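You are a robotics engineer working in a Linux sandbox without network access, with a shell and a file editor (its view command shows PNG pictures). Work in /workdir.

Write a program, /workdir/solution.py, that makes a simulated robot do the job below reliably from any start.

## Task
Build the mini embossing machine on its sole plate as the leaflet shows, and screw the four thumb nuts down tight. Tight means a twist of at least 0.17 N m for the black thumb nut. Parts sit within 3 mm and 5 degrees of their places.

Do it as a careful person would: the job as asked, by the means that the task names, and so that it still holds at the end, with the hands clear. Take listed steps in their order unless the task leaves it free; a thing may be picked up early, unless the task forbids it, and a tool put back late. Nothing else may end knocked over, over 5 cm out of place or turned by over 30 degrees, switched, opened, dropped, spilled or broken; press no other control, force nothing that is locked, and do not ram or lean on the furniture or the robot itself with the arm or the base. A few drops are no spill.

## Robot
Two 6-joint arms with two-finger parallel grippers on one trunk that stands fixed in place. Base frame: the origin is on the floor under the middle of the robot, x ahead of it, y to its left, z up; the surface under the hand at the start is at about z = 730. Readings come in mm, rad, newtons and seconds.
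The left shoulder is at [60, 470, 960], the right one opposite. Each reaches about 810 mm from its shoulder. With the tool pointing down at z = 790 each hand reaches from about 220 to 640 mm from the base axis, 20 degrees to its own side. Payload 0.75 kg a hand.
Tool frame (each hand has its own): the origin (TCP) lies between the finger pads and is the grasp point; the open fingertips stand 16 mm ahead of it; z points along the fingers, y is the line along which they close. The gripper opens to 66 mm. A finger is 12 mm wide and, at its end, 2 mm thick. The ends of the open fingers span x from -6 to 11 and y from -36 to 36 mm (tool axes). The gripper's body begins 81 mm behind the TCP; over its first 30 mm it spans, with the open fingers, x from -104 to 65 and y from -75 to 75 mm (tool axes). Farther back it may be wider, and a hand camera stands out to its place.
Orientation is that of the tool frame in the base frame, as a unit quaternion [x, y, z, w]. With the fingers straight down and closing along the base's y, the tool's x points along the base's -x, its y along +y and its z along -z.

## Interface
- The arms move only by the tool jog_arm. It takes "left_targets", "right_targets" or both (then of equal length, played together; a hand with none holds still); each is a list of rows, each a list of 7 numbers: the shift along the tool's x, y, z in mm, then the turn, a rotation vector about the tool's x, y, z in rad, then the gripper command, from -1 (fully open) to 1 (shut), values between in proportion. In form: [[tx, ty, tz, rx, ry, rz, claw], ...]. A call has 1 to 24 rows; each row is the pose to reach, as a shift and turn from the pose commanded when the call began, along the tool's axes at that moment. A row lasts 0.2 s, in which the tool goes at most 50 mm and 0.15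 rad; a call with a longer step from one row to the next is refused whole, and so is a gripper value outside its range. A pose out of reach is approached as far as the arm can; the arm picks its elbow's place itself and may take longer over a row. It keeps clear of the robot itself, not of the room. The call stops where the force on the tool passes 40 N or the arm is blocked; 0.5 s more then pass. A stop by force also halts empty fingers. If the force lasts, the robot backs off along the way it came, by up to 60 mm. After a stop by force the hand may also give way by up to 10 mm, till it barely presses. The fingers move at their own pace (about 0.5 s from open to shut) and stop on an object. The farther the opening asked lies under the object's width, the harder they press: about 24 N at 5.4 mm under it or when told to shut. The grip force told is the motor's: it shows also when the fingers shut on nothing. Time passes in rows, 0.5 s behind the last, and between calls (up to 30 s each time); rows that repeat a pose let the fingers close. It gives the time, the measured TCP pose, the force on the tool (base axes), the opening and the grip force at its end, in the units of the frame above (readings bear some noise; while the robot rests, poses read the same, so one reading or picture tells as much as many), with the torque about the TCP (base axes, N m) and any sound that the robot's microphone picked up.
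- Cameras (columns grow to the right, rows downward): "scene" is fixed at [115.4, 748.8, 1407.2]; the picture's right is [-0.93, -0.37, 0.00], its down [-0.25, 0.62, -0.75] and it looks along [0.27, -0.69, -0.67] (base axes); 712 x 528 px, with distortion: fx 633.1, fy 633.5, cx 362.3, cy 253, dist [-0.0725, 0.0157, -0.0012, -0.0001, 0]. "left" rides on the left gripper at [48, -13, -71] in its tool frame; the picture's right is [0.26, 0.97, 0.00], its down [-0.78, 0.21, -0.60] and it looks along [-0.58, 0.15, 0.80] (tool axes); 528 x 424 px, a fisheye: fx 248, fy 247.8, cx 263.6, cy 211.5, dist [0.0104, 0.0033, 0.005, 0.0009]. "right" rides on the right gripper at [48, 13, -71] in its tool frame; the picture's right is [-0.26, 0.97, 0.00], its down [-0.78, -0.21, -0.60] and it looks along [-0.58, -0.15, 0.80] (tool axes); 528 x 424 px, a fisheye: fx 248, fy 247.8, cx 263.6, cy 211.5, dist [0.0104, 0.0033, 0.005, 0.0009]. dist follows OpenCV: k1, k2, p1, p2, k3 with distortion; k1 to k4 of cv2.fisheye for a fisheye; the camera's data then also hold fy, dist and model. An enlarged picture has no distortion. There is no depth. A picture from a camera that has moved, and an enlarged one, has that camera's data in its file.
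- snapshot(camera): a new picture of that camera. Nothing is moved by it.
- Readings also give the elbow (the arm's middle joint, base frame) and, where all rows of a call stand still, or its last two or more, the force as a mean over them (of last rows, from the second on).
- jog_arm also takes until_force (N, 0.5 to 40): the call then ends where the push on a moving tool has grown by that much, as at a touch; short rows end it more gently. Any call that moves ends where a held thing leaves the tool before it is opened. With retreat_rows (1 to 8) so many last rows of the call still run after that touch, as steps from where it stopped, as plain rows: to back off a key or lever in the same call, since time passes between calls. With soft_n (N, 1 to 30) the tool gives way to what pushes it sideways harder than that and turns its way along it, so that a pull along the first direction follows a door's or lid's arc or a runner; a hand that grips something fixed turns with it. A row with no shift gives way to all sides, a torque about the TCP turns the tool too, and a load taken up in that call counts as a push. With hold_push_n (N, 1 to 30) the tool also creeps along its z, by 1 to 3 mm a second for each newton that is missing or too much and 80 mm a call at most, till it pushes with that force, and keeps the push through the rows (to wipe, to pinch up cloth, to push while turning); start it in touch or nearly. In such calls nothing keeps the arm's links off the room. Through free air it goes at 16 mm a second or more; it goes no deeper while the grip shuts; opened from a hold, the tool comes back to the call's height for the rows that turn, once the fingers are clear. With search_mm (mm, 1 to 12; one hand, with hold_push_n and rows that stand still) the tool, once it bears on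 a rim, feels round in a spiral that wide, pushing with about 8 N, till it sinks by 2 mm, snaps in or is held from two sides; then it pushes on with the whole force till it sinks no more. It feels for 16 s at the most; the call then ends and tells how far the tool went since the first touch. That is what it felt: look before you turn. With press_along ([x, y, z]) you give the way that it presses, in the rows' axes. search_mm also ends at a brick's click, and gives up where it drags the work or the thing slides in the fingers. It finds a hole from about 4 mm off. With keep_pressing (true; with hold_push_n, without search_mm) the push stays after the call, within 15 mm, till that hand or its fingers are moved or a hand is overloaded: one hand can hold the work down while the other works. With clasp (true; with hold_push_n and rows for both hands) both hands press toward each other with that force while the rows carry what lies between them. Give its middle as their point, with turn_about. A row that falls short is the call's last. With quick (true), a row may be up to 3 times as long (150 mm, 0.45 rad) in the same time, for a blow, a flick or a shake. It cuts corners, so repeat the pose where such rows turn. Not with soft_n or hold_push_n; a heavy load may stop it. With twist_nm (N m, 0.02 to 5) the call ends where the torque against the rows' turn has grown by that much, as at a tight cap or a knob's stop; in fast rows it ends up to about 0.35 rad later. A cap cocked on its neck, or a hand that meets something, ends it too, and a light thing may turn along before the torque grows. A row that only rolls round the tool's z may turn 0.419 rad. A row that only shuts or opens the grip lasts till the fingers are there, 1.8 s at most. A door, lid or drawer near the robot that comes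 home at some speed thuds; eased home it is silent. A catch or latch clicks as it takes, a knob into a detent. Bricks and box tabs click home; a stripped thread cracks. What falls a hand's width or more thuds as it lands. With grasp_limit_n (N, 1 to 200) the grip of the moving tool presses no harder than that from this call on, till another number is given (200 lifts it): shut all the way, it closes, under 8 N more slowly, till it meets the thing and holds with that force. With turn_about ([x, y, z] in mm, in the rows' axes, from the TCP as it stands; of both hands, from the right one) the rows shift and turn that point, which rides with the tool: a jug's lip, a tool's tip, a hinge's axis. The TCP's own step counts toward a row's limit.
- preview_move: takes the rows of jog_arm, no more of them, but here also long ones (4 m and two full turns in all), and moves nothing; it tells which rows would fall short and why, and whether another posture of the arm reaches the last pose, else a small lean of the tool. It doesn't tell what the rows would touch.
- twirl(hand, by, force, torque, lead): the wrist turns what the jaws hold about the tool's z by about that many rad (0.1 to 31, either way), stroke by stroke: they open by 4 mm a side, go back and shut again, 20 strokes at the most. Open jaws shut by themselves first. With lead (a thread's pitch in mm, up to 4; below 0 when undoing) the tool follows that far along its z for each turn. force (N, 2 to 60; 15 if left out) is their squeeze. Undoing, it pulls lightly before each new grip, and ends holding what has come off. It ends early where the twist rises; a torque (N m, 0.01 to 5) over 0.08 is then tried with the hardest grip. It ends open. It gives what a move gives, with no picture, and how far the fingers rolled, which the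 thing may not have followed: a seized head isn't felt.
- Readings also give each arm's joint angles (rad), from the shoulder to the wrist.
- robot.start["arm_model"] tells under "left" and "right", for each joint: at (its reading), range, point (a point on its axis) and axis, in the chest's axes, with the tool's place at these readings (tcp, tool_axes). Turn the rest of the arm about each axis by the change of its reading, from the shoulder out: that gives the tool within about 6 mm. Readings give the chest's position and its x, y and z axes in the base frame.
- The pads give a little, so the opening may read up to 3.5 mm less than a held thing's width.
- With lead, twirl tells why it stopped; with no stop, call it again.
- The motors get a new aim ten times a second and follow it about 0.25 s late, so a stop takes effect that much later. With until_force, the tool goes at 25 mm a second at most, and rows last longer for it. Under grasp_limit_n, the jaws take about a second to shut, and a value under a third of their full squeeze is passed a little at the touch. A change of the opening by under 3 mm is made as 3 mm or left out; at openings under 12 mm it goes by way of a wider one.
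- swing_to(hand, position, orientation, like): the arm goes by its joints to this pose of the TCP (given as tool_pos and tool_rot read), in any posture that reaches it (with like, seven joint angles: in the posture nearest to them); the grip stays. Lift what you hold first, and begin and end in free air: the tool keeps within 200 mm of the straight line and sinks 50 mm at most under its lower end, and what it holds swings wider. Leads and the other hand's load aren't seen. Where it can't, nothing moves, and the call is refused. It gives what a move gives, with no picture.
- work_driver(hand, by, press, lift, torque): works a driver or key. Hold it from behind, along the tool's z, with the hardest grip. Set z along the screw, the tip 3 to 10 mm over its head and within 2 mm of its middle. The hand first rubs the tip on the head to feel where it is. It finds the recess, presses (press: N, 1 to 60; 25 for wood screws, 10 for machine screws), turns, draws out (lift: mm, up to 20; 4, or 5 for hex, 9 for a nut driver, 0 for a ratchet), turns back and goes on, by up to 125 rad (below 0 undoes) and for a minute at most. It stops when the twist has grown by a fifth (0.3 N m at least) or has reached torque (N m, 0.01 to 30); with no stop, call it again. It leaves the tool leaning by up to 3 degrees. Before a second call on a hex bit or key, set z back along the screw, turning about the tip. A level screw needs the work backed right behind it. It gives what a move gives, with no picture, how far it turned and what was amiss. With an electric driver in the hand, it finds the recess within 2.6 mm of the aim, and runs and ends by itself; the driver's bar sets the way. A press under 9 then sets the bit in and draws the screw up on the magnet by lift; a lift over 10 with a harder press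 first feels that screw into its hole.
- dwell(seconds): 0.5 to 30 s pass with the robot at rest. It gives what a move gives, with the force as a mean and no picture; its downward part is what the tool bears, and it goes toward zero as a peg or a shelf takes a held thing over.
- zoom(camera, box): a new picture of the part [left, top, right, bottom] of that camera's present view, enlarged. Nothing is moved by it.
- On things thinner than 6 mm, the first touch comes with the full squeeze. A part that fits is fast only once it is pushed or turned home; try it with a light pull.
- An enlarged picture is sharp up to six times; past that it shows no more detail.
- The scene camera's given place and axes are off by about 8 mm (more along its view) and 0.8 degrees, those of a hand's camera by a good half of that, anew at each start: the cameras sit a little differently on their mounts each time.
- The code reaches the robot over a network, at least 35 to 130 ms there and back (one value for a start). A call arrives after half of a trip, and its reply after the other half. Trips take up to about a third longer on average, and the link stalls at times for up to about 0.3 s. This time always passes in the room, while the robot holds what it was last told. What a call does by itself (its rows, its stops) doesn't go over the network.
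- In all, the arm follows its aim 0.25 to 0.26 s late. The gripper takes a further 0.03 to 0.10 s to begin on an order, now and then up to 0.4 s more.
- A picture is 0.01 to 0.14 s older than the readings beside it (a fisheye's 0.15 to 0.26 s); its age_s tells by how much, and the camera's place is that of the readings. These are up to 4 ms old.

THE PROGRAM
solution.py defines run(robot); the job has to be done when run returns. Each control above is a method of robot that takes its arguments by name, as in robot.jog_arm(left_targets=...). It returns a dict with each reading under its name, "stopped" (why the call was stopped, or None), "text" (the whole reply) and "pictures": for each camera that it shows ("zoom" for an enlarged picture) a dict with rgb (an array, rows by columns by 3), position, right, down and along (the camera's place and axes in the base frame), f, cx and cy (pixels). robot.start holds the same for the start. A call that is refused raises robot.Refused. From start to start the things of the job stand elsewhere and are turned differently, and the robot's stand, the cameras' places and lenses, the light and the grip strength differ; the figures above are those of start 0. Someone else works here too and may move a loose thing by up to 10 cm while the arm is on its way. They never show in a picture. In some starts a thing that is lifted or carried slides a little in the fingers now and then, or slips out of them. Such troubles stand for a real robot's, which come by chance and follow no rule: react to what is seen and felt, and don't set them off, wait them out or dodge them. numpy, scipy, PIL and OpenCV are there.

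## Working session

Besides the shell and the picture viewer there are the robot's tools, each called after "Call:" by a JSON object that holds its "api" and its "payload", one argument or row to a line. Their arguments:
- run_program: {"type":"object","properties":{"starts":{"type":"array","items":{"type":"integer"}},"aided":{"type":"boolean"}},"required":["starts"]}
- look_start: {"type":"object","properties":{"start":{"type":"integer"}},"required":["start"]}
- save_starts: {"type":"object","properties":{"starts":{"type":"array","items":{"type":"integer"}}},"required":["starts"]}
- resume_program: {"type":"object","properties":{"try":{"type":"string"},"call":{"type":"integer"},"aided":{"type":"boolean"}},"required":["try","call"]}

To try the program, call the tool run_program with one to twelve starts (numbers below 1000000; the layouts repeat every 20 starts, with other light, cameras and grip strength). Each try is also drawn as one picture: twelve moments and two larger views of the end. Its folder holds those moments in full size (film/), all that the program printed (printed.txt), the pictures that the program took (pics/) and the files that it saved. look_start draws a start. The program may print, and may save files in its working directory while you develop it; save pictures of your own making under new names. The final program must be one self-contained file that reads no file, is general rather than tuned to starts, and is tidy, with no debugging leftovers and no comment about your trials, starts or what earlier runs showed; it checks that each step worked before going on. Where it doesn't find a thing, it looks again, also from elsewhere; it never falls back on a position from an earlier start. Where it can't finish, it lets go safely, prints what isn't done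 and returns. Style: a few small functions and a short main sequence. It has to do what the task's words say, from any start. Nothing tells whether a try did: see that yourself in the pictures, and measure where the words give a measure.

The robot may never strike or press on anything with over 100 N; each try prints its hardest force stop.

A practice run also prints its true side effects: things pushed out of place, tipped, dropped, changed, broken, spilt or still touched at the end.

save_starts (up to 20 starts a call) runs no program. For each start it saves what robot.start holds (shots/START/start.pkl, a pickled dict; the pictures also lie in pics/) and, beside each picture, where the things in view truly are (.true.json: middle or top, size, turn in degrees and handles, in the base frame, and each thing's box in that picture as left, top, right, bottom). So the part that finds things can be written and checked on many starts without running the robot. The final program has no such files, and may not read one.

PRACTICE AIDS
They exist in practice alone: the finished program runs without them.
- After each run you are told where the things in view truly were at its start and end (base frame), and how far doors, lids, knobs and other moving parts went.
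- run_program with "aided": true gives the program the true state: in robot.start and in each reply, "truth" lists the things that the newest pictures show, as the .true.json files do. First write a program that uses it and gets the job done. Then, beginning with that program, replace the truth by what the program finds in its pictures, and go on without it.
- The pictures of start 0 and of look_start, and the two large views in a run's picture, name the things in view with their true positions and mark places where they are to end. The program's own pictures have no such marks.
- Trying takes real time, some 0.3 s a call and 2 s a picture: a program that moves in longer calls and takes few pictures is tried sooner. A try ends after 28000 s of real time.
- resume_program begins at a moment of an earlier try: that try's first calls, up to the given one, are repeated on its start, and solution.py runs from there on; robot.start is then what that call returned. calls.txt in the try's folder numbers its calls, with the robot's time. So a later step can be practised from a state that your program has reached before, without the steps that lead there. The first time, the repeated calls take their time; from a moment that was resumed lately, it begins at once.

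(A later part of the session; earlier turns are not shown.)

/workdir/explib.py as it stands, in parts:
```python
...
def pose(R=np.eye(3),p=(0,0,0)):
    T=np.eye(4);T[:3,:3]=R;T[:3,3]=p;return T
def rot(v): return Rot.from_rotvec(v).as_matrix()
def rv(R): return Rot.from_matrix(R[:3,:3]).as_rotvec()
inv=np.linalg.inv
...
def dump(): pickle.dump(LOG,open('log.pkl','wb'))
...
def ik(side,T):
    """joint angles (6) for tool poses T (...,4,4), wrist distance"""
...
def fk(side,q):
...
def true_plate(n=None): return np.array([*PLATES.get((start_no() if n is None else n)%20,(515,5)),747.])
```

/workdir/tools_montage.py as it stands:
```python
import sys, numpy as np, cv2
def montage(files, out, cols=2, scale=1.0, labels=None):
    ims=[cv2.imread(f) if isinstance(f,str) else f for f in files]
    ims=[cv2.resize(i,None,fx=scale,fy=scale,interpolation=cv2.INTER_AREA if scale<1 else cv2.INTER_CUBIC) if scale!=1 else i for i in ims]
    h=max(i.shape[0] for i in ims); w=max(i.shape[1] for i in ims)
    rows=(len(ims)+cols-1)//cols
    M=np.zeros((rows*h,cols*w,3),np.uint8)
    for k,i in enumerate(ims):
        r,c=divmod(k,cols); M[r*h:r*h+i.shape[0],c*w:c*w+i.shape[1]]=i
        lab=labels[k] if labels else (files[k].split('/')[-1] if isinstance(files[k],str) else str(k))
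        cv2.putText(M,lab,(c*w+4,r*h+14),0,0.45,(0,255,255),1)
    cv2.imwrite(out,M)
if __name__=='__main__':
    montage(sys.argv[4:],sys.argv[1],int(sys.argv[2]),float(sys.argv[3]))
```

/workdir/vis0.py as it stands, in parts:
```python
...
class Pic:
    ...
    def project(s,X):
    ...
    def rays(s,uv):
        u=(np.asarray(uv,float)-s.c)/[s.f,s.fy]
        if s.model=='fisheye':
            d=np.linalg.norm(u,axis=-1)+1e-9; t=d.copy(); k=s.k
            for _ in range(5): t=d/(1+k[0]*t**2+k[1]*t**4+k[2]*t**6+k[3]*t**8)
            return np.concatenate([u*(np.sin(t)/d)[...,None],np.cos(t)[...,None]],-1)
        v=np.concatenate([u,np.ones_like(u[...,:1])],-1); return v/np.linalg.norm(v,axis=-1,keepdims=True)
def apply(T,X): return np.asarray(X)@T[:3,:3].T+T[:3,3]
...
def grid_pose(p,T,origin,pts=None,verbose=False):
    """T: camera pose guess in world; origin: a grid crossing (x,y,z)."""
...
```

```bash
cd /workdir; cat > t6.py <<'E'
import pickle,numpy as np,warnings
warnings.simplefilter('ignore')
from explib import *
from vis0 import *
out={}
for n in (0,17,4):
    L=pickle.load(open(f'runs/009_start{n}/log.pkl','rb')); org=true_plate(n)-[25,0,0]
    for e in L:
        if e['tag']!='cal': continue
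        p=Pic(e['pic']); T,info=grid_pose(p,p.T,org)
        out.setdefault((n,e['side']),[]).append((e['read'],p.T,T,info['n'],info['sd']))
pickle.dump(out,open('tmp/cal.pkl','wb'))
for k,v in out.items():
    print(k)
    for read,T0,T,n,sd in v[:12]: print('  ',ik(k[1],read)[0],T[:3,3]-T0[:3,3],np.degrees(rv(T@inv(T0))),n,round(T0[2,3]-747))
E
timeout 500 python3 t6.py
```

```text
(0, 'left')
   [ 0.51 -0.02  2.16  0.43  0.95 -0.34] [  2.54 -19.62  -0.26] [-0.31 -1.38 -2.33] 2024 229
   [ 1.11  0.44  1.53 -0.4   0.64 -2.3 ] [-9.04 -7.84  4.81] [ 0.56 -1.58 -2.36] 1826 264
   [ 0.94  0.37  1.54 -0.02  0.83  2.55] [14.65 23.2   1.97] [ 0.02 -1.66 -2.39] 2026 271
   [ 0.49  0.03  2.18  0.92  1.04 -0.15] [ 6.24 -5.91 -1.71] [-3.51 -0.38 -1.7 ] 1006 254
   [ 0.76  0.63  1.09 -0.01  1.41 -2.89] [-5.63 16.83  3.58] [-0.03 -0.97 -2.47] 1791 248
   [ 0.53  0.16  1.83 -0.17  1.03 -1.2 ] [ 4.93 -3.63  3.89] [ 0.43 -0.5  -2.63] 1506 252
   [0.94 0.85 0.7  0.01 1.59 0.44] [-0.34  3.8   2.03] [-0.55 -0.86 -2.44] 2107 241
   [ 0.65  0.26  1.69 -0.05  0.93 -1.24] [-21.81  -4.02   5.17] [ 0.59 -1.16 -2.45] 1619 249
   [1.09 0.39 1.56 0.16 1.   1.5 ] [ 6.85 -8.23 -3.51] [-3.48 -4.23 -2.69] 957 242
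   [ 0.6   0.11  2.   -0.44  0.51 -2.72] [-6.9  17.25  1.95] [ 1.01 -1.09 -2.42] 1675 272
   [ 1.08  0.32  1.74 -0.43  1.13 -0.07] [ 2.97 -1.72  4.79] [ 0.16  0.01 -2.64] 2178 220
   [ 0.65  0.27  1.69 -0.2   1.05 -0.82] [ 4.59 -1.66  4.24] [ 0.25 -0.47 -2.63] 2016 246
(0, 'right')
   [ 1.05  0.01  2.19 -0.78  1.29 -0.63] [6.13 1.35 2.12] [-1.54 -0.8  -0.42] 1739 272
   [ 0.73  0.52  1.34  0.07  1.27 -0.89] [5.5  0.07 1.34] [-1.75  0.58  0.2 ] 2006 227
   [ 1.19  0.75  0.92 -0.05  1.44 -0.9 ] [-19.86   1.23   1.96] [-1.93 -0.25 -0.11] 1686 230
   [ 1.03  0.5   1.37 -0.01  0.84  2.88] [-25.56  -1.85  -3.6 ] [-1.19  0.31  0.19] 2501 260
   [0.77 0.31 1.61 0.05 0.94 1.58] [ 1.47 -5.17 -2.29] [-1.17  0.97  0.33] 2246 258
   [ 0.85  0.59  1.14 -0.    1.11  2.85] [-26.93  -1.27  -2.26] [-1.17  0.25  0.09] 2261 275
   [ 0.87  0.6   1.15 -0.09  1.25  1.62] [ 2.17 -5.7  -0.84] [-1.26  0.77 -0.03] 2235 246
   [ 1.36  0.54  1.4  -0.82  0.94 -2.39] [ 2.82 -1.58 -1.87] [-0.71 -0.68 -0.6 ] 3226 266
   [ 0.53  0.12  1.85  0.13  1.12 -1.25] [  5.07 -24.55   0.84] [-1.46  0.95  0.38] 2064 254
   [0.75 0.4  1.65 0.87 0.96 1.62] [-2.9  -2.49 -2.54] [-0.61  0.98  1.39] 2856 262
   [ 0.81  0.11  1.98 -0.03  1.04 -1.49] [3.99 1.46 0.68] [-1.63  0.3   0.25] 2735 226
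   [0.95 0.36 1.54 0.2  1.08 1.69] [ 1.74 -5.68 -1.92] [-1.24  0.85  0.51] 2323 264
(17, 'left')
   [ 0.44  0.09  2.02  0.42  0.97 -0.4 ] [ 14.28 -23.69  -1.08] [ 2.4  -4.62 -1.38] 2021 228
   [ 1.03  0.52  1.39 -0.38  0.69 -2.4 ] [  7.87 -18.64  14.54] [-0.78 -3.3  -3.15] 1771 264
   [ 0.87  0.47  1.37 -0.02  0.9   2.47] [-15.8    7.8    8.64] [ 0.52 -4.55 -1.49] 2303 271
   [ 0.42  0.12  2.06  0.91  1.05 -0.2 ] [ 12.69 -20.33  -4.72] [ 2.86 -2.74 -0.87] 1250 253
   [ 0.48  0.3   1.63 -0.17  1.09 -1.27] [-2.83 19.2   9.56] [ 1.41 -4.39 -2.49] 1627 252
   [ 0.6   0.39  1.48 -0.05  1.   -1.3 ] [-4.58 -5.27  7.71] [ 0.81 -4.45 -2.  ] 1850 247
   [1.   0.46 1.44 0.16 1.04 1.42] [  7.64 -11.72   2.01] [-0.14 -5.   -1.17] 1799 244
   [ 0.54  0.23  1.82 -0.38  0.56 -2.86] [-11.64   3.69  13.22] [ 0.95 -3.21 -3.54] 1832 273
   [ 0.98  0.42  1.58 -0.43  1.19 -0.2 ] [15.25 -8.65  5.09] [-1.41 -4.5  -3.45] 1873 222
   [ 0.59  0.41  1.48 -0.2   1.12 -0.9 ] [-31.08  19.01   7.37] [ 0.86 -4.81 -2.47] 1941 243
   [ 0.7   0.51  1.44 -0.7   1.28 -2.06] [-5.27  3.23 12.86] [ 0.46 -3.79 -3.72] 1771 263
   [ 1.1   0.49  1.41 -0.26  0.78 -1.69] [ 14.34 -12.69  12.56] [-1.54 -3.4  -2.89] 1837 246
(17, 'right')
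   [ 1.11  0.88  0.71 -0.06  1.54 -0.99] [ 4.25 -4.65  1.2 ] [-2.03  0.97  1.61] 1712 226
   [ 0.95  0.6   1.2  -0.    0.91  2.8 ] [-18.57  -3.1   -3.52] [-1.97  1.42  1.68] 2044 259
   [0.71 0.42 1.43 0.05 1.01 1.51] [ 3.95 -1.94 -0.96] [-1.8   1.91  1.71] 1792 260
   [ 0.79  0.75  0.86 -0.01  1.23  2.8 ] [-19.26  -3.85  -2.74] [-1.53  1.95  1.72] 1750 275
   [ 1.28  0.62  1.26 -0.78  0.98 -2.53] [ 8.74 -4.36 -2.28] [-2.82  0.15 -0.27] 2258 265
   [ 0.47  0.24  1.67  0.12  1.17 -1.3 ] [ 2.58 -2.48  1.06] [-0.69  1.8   1.83] 1785 255
   [0.69 0.49 1.5  0.84 0.98 1.61] [ 3.66 -0.9   0.56] [0.08 0.96 2.9 ] 2129 262
   [ 0.72  0.21  1.84 -0.03  1.08 -1.58] [ 3.17 -3.54  1.06] [-1.26  1.64  1.53] 2341 227
   [0.87 0.45 1.38 0.19 1.14 1.63] [ 4.28 -2.3   0.05] [-1.68  1.72  2.11] 1969 265
   [ 1.28  0.51  1.37 -0.57  1.07 -0.55] [ 5.49 19.47  0.25] [-2.79  0.04  0.23] 1537 244
   [ 0.69  0.36  1.54  0.03  1.19 -0.91] [ 2.61 -3.55  1.86] [-1.28  1.55  1.68] 1715 245
   [0.68 0.78 0.87 0.45 1.25 1.22] [ 3.07 -2.66  0.22] [-1.23  1.26  2.6 ] 2333 269
(4, 'left')
   [ 0.6   0.39  1.58  0.38  1.08 -0.18] [ 2.96 -9.98 19.02] [-1.29  1.13 -3.03] 1611 224
   [0.59 0.4  1.62 0.86 1.08 0.07] [ 5.76 -5.8  17.59] [-2.28 -0.47 -2.7 ] 1467 255
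   [ 0.59  0.61  1.12 -0.15  1.29 -1.18] [-3.9  12.79 24.05] [ 5.03  1.44 -2.57] 917 246
   [ 0.69  0.8   0.8  -0.04  1.29 -1.22] [-20.42  14.2   16.42] [ 0.39  2.14 -3.32] 1757 236
   [ 0.64  0.52  1.36 -0.3   0.72 -2.85] [ 2.06  8.75 13.04] [ 1.81  2.13 -1.85] 1837 265
   [ 0.67  0.56  1.22  0.09  1.13 -2.87] [ 9.06  7.76 16.5 ] [ 0.06  2.14 -3.27] 2454 249
   [ 1.    0.81  0.9  -0.39  1.44 -0.29] [25.81  9.07 18.53] [ 1.78  3.27 -2.33] 2470 212
   [ 0.68  0.79  0.84 -0.18  1.39 -0.86] [ 3.16 12.16 17.6 ] [ 0.18  2.92 -3.15] 2038 235
   [ 0.78  0.87  0.77 -0.67  1.49 -2.17] [ 4.63  0.84 12.52] [ 1.46  4.34 -1.51] 1689 261
   [ 0.92  0.61  1.34 -0.68  0.96 -2.42] [ 2.18  5.52 12.44] [ 2.88  2.49 -0.97] 2486 232
   [ 0.68  0.8   0.83  0.02  1.5  -2.69] [11.55  4.46 16.41] [-0.4   2.91 -3.6 ] 2048 229
   [0.85 0.41 1.51 0.14 0.84 1.25] [ 23.69 -13.69  16.33] [ 0.95  1.2  -2.79] 2404 243
(4, 'right')
   [ 1.    0.39  1.5  -0.14  1.09 -0.46] [26.08 -3.57  5.55] [-1.22  1.03  0.67] 1614 241
   [-0.01  0.39  1.63  0.63  1.03  1.88] [ 2.37 -0.31  6.04] [-0.13  0.21  1.07] 2008 247
   [0.09 0.24 1.95 0.88 1.01 0.81] [ 1.38 -2.25  6.79] [ 0.72 -0.28  0.99] 1764 252
   [ 0.37  0.35  1.62  0.11  1.16 -1.69] [ 3.12 -2.78  5.82] [-0.38  1.63  0.97] 2036 223
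   [ 0.63  0.52  1.25 -0.02  1.27 -1.51] [ 2.54 -3.29  5.47] [-0.88  1.52  0.8 ] 1798 255
   [ 0.38  0.32  1.69  0.25  1.12 -0.71] [ 0.7  -3.19  6.33] [0.18 1.23 1.07] 1949 222
   [0.32 0.19 1.9  0.73 0.97 1.24] [ 1.21 -1.    6.14] [ 0.14 -0.06  0.99] 1856 272
   [0.57 0.67 0.98 0.03 1.48 2.4 ] [-22.72   1.7    4.33] [-1.12  0.58  0.86] 1561 257
   [ 0.1   0.2   1.83  0.2   1.11 -2.53] [ 4.61 -1.95  5.14] [-0.17  1.54  1.09] 1851 227
   [ 0.86  0.74  0.9  -0.16  1.38 -1.84] [ 2.81 22.21  4.73] [-1.47  1.18  0.49] 2374 254
   [0.45 0.46 1.47 0.31 1.11 1.57] [1.07 0.38 5.87] [-0.45  0.27  0.96] 1934 237
   [0.34 0.11 2.02 0.51 0.81 1.36] [ 0.79 25.04  6.08] [-0.11  0.22  0.95] 1744 248
```

```bash
cd /workdir; cat > t7.py <<'E'
import pickle,numpy as np,warnings
from scipy.optimize import least_squares
from explib import *
out=pickle.load(open('tmp/cal.pkl','rb'))
def tw(x): return pose(rot(x[3:6]),x[:3])
def lever(side,q):
    # gravity torque features about q2, elbow, q5, q6 (unit: mm of horizontal lever of the hand's mass)
    g=np.zeros(q.shape); 
    def z(q): 
        T=fk(side,q); return T[...,2,3]-110*T[...,2,2]
    for j in range(6):
        d=np.zeros(6); d[j]=1e-3; g[...,j]=-(z(q+d)-z(q))/1e-3
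    return g/500
for (n,side),v in out.items():
    read=np.array([a[0] for a in v]); T0=np.array([a[1] for a in v]); T=np.array([a[2] for a in v])
    q=ik(side,read)[0]; mount=inv(read[0])@T0[0]; G=lever(side,q); C=pose(p=true_plate(n))
    def res(x,use):
        x=x*use
        M=C@tw(x[:6])@inv(C)@fk(side,q+x[6:12]+G*x[18:24]+(q-q.mean(0))*x[24:30])@mount@tw(x[12:18])
        d=T[:,:3,3]-M[:,:3,3]; d[:,:2]=(d[:,:2]+12.5)%25-12.5
        return np.c_[d,np.degrees(Rot.from_matrix(T[:,:3,:3]@M[:,:3,:3].transpose(0,2,1)).as_rotvec())*4]
    sd=np.r_[[8]*3,[.01]*3,[.03]*6,[3]*3,[.01]*3,[.02]*6,[.02]*6]
    print(n,side)
    for name,use in (('off+mount',np.r_[[0]*6,[1]*12,[0]*12]),('+base',np.r_[[1]*18,[0]*12]),('+sag',np.r_[[0]*6,[1]*18,[0]*6]),('all',np.ones(30))):
        best=None
        for tr in range(1):
            x=np.zeros(30)
            r=least_squares(lambda x:np.r_[res(x,use)[:,2:].ravel(),x/sd],x,loss='soft_l1',x_scale=sd)
            for fs in (3,1):
                r=least_squares(lambda x:np.r_[res(x,use).ravel(),x/sd*.5],r.x,loss='cauchy',f_scale=fs,x_scale=sd)
        e=np.abs(res(r.x,use)); x=r.x
        print('  %-10s'%name,np.median(e,0)*1.48,'out',(e.max(1)>4).sum(),'base',x[:3],np.degrees(x[3:6]),'off',np.degrees(x[6:12]),'mount',x[12:15],np.degrees(x[15:18]),'sag',np.degrees(x[18:24]) if use[18] else '', 'sc %',x[24:]*100 if use[24] else '')
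E
timeout 500 python3 t7.py
```

```text
0 left
  off+mount  [0.58 0.89 0.51 0.39 0.39 0.28] out 2 base [0. 0. 0.] [0. 0. 0.] off [ 0.46 -0.34  0.37 -0.52 -0.78 -1.84] mount [ 4.08  2.22 -0.95] [ 0.04 -0.24 -0.08] sag  sc % 
  +base      [0.43 0.37 0.32 0.32 0.39 0.28] out 2 base [-2.43  0.66  0.88] [-0.1   0.05  0.04] off [ 0.36  0.07 -0.16 -0.57 -0.67 -1.99] mount [ 4.09  1.98 -0.77] [ 0.03 -0.23 -0.06] sag  sc % 
  +sag       [0.57 0.84 0.47 0.4  0.42 0.26] out 2 base [0. 0. 0.] [0. 0. 0.] off [ 0.46 -0.57  0.27 -0.51 -0.78 -1.85] mount [ 4.1   2.19 -0.89] [ 0.05 -0.24 -0.09] sag [ 0.    0.23  0.2   0.27 -0.45  0.  ] sc % 
  all        [0.47 0.36 0.32 0.32 0.41 0.27] out 2 base [-2.49  0.74  0.66] [-0.09  0.07  0.04] off [ 0.36  0.08 -0.34 -0.58 -0.63 -1.99] mount [ 4.1   1.93 -0.57] [ 0.03 -0.22 -0.06] sag [ 0.   -0.05  0.28  0.05 -0.05 -0.  ] sc % [ 0.08  0.31  0.23  0.04  0.04 -0.01]
0 right
  off+mount  [0.57 1.05 1.13 0.47 0.49 0.48] out 0 base [0. 0. 0.] [0. 0. 0.] off [-0.23  0.66 -0.97 -0.58  1.73 -0.19] mount [-2.59  1.26  1.32] [ 0.19 -0.2  -0.09] sag  sc % 
  +base      [0.32 0.29 0.24 0.32 0.35 0.19] out 0 base [ 4.2   1.81 -0.32] [0.03 0.03 0.12] off [ 0.06 -0.06  0.11 -0.64  1.39  0.15] mount [-2.46  1.45  0.88] [ 0.21 -0.19 -0.03] sag  sc % 
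  +sag       [0.59 0.87 0.44 0.69 0.48 0.37] out 0 base [0. 0. 0.] [0. 0. 0.] off [-0.22  1.2  -0.4  -0.59  1.71 -0.2 ] mount [-2.64  1.52  0.92] [ 0.14 -0.23 -0.11] sag [-0.   -0.51 -1.05 -0.79  0.72  0.  ] sc % 
  all        [0.33 0.23 0.19 0.27 0.36 0.21] out 0 base [4.15 1.78 0.49] [0.05 0.   0.12] off [ 0.05  0.29  0.09 -0.62  1.37  0.13] mount [-2.48  1.34  1.09] [ 0.2  -0.2  -0.04] sag [-0.   -0.3  -0.01  0.1   0.07  0.  ] sc % [ 0.03  0.22  0.01 -0.02  0.15 -0.02]
17 left
  off+mount  [0.91 3.19 1.06 0.7  1.66 0.42] out 11 base [0. 0. 0.] [0. 0. 0.] off [ 2.57 -0.9   1.5  -4.49 -3.16  2.28] mount [ 1.18 -1.76 -7.42] [-0.41 -0.15 -0.42] sag  sc % 
  +base      [0.48 0.33 0.29 0.42 0.39 0.24] out 3 base [34.28 -3.79 -7.1 ] [ 0.38  0.46 -0.25] off [ 1.14 -0.19 -0.48 -4.44 -2.9   1.08] mount [ 1.78 -1.64 -8.12] [-0.58  0.06 -0.16] sag  sc % 
  +sag       [0.88 2.53 0.54 1.05 1.35 0.42] out 8 base [0. 0. 0.] [0. 0. 0.] off [ 2.58 -2.52  2.54 -4.58 -3.22  2.32] mount [ 1.42 -2.29 -6.48] [-0.38 -0.12 -0.41] sag [ 0.    1.51 -1.52  1.93 -1.02  0.  ] sc % 
  all        [0.45 0.34 0.36 0.42 0.35 0.35] out 3 base [33.58 -3.48 -8.14] [ 0.42  0.53 -0.27] off [ 1.11 -0.71 -0.56 -4.45 -2.86  1.07] mount [ 1.78 -1.42 -8.39] [-0.6   0.06 -0.16] sag [-0.    0.58 -0.1  -0.21 -0.66 -0.  ] sc % [-0.17 -0.28  0.18  0.2  -0.06 -0.01]
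17 right
  off+mount  [0.59 0.78 1.05 0.76 0.72 0.66] out 0 base [0. 0. 0.] [0. 0. 0.] off [-0.68  1.18 -1.57  0.28  2.69 -2.13] mount [ 2.32  0.59 -1.52] [-0.09 -0.12 -0.43] sag  sc % 
  +base      [0.4  0.32 0.3  0.41 0.36 0.33] out 0 base [5.52 1.3  1.48] [ 0.07 -0.09  0.13] off [-0.33  0.4  -0.28  0.27  2.29 -1.75] mount [ 2.46  0.39 -0.71] [-0.06 -0.08 -0.37] sag  sc % 
  +sag       [0.63 0.8  0.57 0.58 0.69 0.53] out 0 base [0. 0. 0.] [0. 0. 0.] off [-0.67  1.92 -1.41  0.28  2.67 -2.13] mount [ 2.32  0.84 -1.93] [-0.14 -0.14 -0.46] sag [ 0.   -0.7  -0.3  -0.71  0.06  0.  ] sc % 
  all        [0.35 0.28 0.21 0.37 0.35 0.3 ] out 0 base [5.15 1.03 2.3 ] [ 0.07 -0.12  0.12] off [-0.35  0.54 -0.35  0.3   2.24 -1.78] mount [ 2.44  0.32 -0.66] [-0.05 -0.09 -0.38] sag [ 0.    0.01 -0.04  0.06  0.34 -0.  ] sc % [-0.09 -0.24 -0.02 -0.03 -0.    0.02]
4 left
  off+mount  [0.83 1.48 0.99 0.84 0.81 0.65] out 2 base [0. 0. 0.] [0. 0. 0.] off [-1.4   0.77 -1.14  2.04  2.29 -4.8 ] mount [  0.33   7.21 -18.56] [-0.25  0.02  0.23] sag  sc % 
  +base      [0.5  0.44 0.39 0.38 0.26 0.32] out 2 base [32.79 -0.73  4.7 ] [-0.21 -0.37 -0.21] off [-0.83  0.14  0.43  2.02  1.86 -4.  ] mount [ -0.27   6.76 -17.98] [-0.23 -0.13  0.15] sag  sc % 
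  +sag       [0.92 1.82 0.6  0.88 0.6  0.56] out 2 base [0. 0. 0.] [0. 0. 0.] off [-1.4   1.71 -1.85  2.1   2.21 -4.83] mount [  0.21   7.44 -19.1 ] [-0.25  0.    0.23] sag [-0.   -0.83  1.15 -2.05  0.55  0.  ] sc % 
  all        [0.43 0.39 0.29 0.35 0.28 0.29] out 2 base [58.17  0.19  4.47] [-0.18 -0.34 -0.14] off [-0.76 -0.04  0.09  2.02  1.88 -4.  ] mount [ -0.27   6.75 -17.91] [-0.24 -0.13  0.16] sag [-0.    0.22  0.41 -0.1   0.11  0.  ] sc % [ 0.04 -0.04  0.32  0.02  0.43  0.  ]
4 right
  off+mount  [0.29 0.71 0.38 0.39 0.21 0.19] out 0 base [0. 0. 0.] [0. 0. 0.] off [-0.22  0.72 -0.96  0.05  1.43 -0.86] mount [ 0.03  2.39 -6.36] [-0.02  0.45  0.18] sag  sc % 
  +base      [0.2  0.31 0.19 0.41 0.25 0.18] out 0 base [3.42 0.2  1.69] [ 0.02 -0.29  0.09] off [-0.11  0.52 -0.38  0.16  1.31 -0.72] mount [ 0.16  2.48 -6.26] [-0.03  0.47  0.2 ] sag  sc % 
  +sag       [0.29 0.71 0.38 0.39 0.26 0.19] out 0 base [0. 0. 0.] [0. 0. 0.] off [-0.22  0.91 -1.02  0.02  1.42 -0.87] mount [ 0.02  2.5  -6.48] [-0.04  0.45  0.18] sag [ 0.   -0.19  0.11 -1.52 -0.37  0.  ] sc % 
  all        [0.25 0.3  0.18 0.43 0.26 0.2 ] out 0 base [3.15 0.12 0.87] [ 0.   -0.24  0.09] off [-0.1   0.55 -0.38  0.14  1.32 -0.72] mount [ 0.17  2.67 -6.56] [-0.04  0.46  0.2 ] sag [-0.   -0.06 -0.07 -0.34  0.17  0.  ] sc % [-0.08  0.11  0.01  0.1   0.25  0.  ]
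```

```bash
cd /workdir; cat > t8.py <<'E'
import pickle,numpy as np,cv2
from explib import *
from vis0 import *
from tools_montage import montage
M={(0,'left'):[4.09,1.98,-.77,.03,-.23,-.06],(0,'right'):[-2.46,1.45,.88,.21,-.19,-.03],(17,'left'):[1.78,-1.64,-8.12,-.58,.06,-.16],(17,'right'):[2.46,.39,-.71,-.06,-.08,-.37],(4,'left'):[-.27,6.76,-17.98,-.23,-.13,.15],(4,'right'):[.16,2.48,-6.26,-.03,.47,.2]}
ims=[];labs=[]
for (n,side),m in M.items():
    L=[e for e in pickle.load(open(f'runs/009_start{n}/log.pkl','rb')) if e['side']==side and e['tag']!='cal']
    for e in L:
        p=Pic(e['pic']); mount=inv(e['read'])@p.T; k=2
        im=cv2.resize(p.rgb[:,:,::-1],None,fx=k,fy=k,interpolation=cv2.INTER_CUBIC); im=(255*(im/255.)**.6).astype(np.uint8)
        for mm,col in ((mount,(255,0,0)),(mount@pose(rot(np.radians(m[3:])),m[:3]),(0,0,255))):
            for sg in (1,-1):
                w=e['width']/2
                for x in (-1.5,6.5):
                    uv=(p.project(apply(inv(mm),[x,sg*w,16]))+.5)*k-.5; cv2.circle(im,tuple((uv*16).astype(int)),32,col,-1,cv2.LINE_AA,4)
        ims.append(im[300:560,300:760]); labs.append(f'{n} {side} {e["width"]}')
    print(n,side,mount[:3,3],p.f,p.c)
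montage(ims,'tmp/m.png',3,1,labs)
E
timeout 100 python3 t8.py
```

```text
0 left [ 48.39 -12.71 -70.68] 248.0 [263.6 211.5]
0 right [ 47.92  13.24 -70.48] 248.0 [263.6 211.5]
17 left [ 48.62 -12.88 -70.75] 248.0 [263.6 211.5]
17 right [ 47.98  13.21 -70.22] 248.0 [263.6 211.5]
4 left [ 44.7  -11.89 -65.63] 248.0 [263.6 211.5]
4 right [ 47.71  12.59 -70.53] 248.0 [263.6 211.5]
```

View /workdir/tmp/m.png

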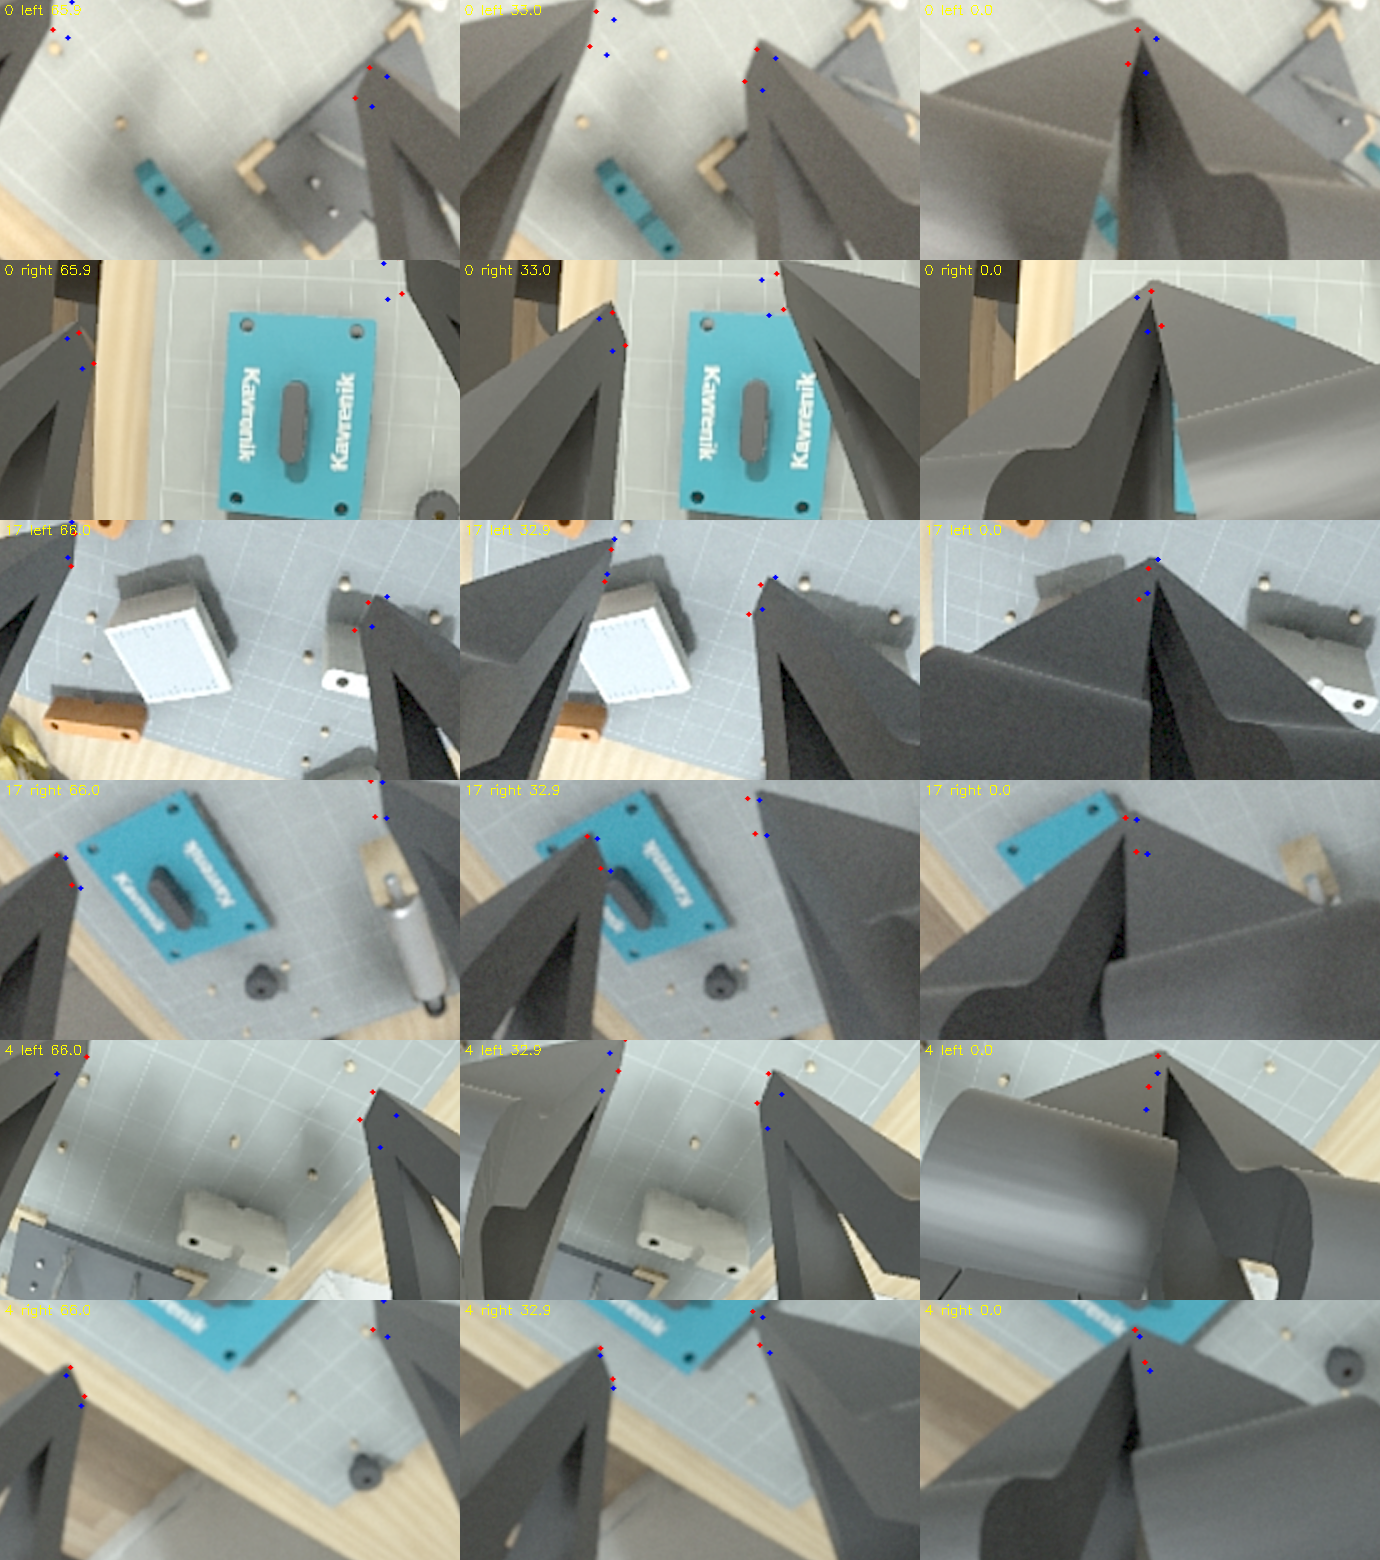

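```bash
cd /workdir
cat > t9.py <<'E'
import json,cv2,numpy as np
from explib import *
from vis0 import *
def load(f):
    d=json.load(open(f+'.json')); d['rgb']=cv2.imread(f+'.png')[:,:,::-1]; return Pic(d)
D='runs/007_start17/pics/'
r=load(D+'069_left'); z=load(D+'070_zoom'); T,i=grid_pose(r,r.T,np.array([440,5,747.])); print(i['n'])
def hit(uv,p0,n):
    d=T[:3,:3]@z.rays(uv); return T[:3,3]+d*((p0-T[:3,3])@n/(d@n))
a=hit([745-528,214.5],np.array([0,0,747.]),np.array([0,0,1.])); b=hit([1021-528,252],np.array([0,0,747.]),np.array([0,0,1.]))
u=(a-b)/np.linalg.norm(a-b); n=np.cross(u,[0,0,1]); print(a,b,np.linalg.norm(a-b))
for uv in ([695,316],[693,343],[711,357],[1033,398]):
    p=hit([uv[0]-528,uv[1]],a,n)-b; print(p@u,p[2])
for uv in ([722,372],[1010,407],[680,510],[738,374],[731,398],[768,378],[763,390],[885,392],[874,415],[1000,407],[668,514]):
    p=hit([uv[0]-528,uv[1]],np.array([0,0,777.]),np.array([0,0,1.]))-b; print('top',p@u,p@n)
E
timeout 100 python3 t9.py; python3 - <<'E'
import pickle,cv2,numpy as np
from tools_montage import montage
L=pickle.load(open('/workdir/runs/004_start0/log.pkl','rb'))
montage([L[i]['pic']['rgb'][:,:,::-1] for i in (9,11,13,15,29,31)],'/workdir/tmp/m.png',3,1)
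E
```

```text
1211
[453.92 272.44 747.  ] [493.73 301.46 747.  ] 49.26193998299334
56.4304862598148 21.960361018419917
56.414215581382216 27.09501910472511
53.42232168138477 29.283444861184762
0.5034932552779379 29.775940795730776
top 51.213736235419866 -2.9136992784940703
top 3.317852945924997 -3.2522351395710594
top 51.77371247069572 -54.95455533154961
top 48.63537906746877 -2.9486777599633816
top 48.5899741069637 -10.675915545674734
top 43.760372962212 -3.0904357595670517
top 43.900929162918914 -6.9672858598364735
top 24.496655887624794 -3.1611562495192107
top 24.420417887878212 -10.859865350931353
top 4.909768272834547 -3.6197015784469944
top 53.83078676934767 -57.27696402305461
```

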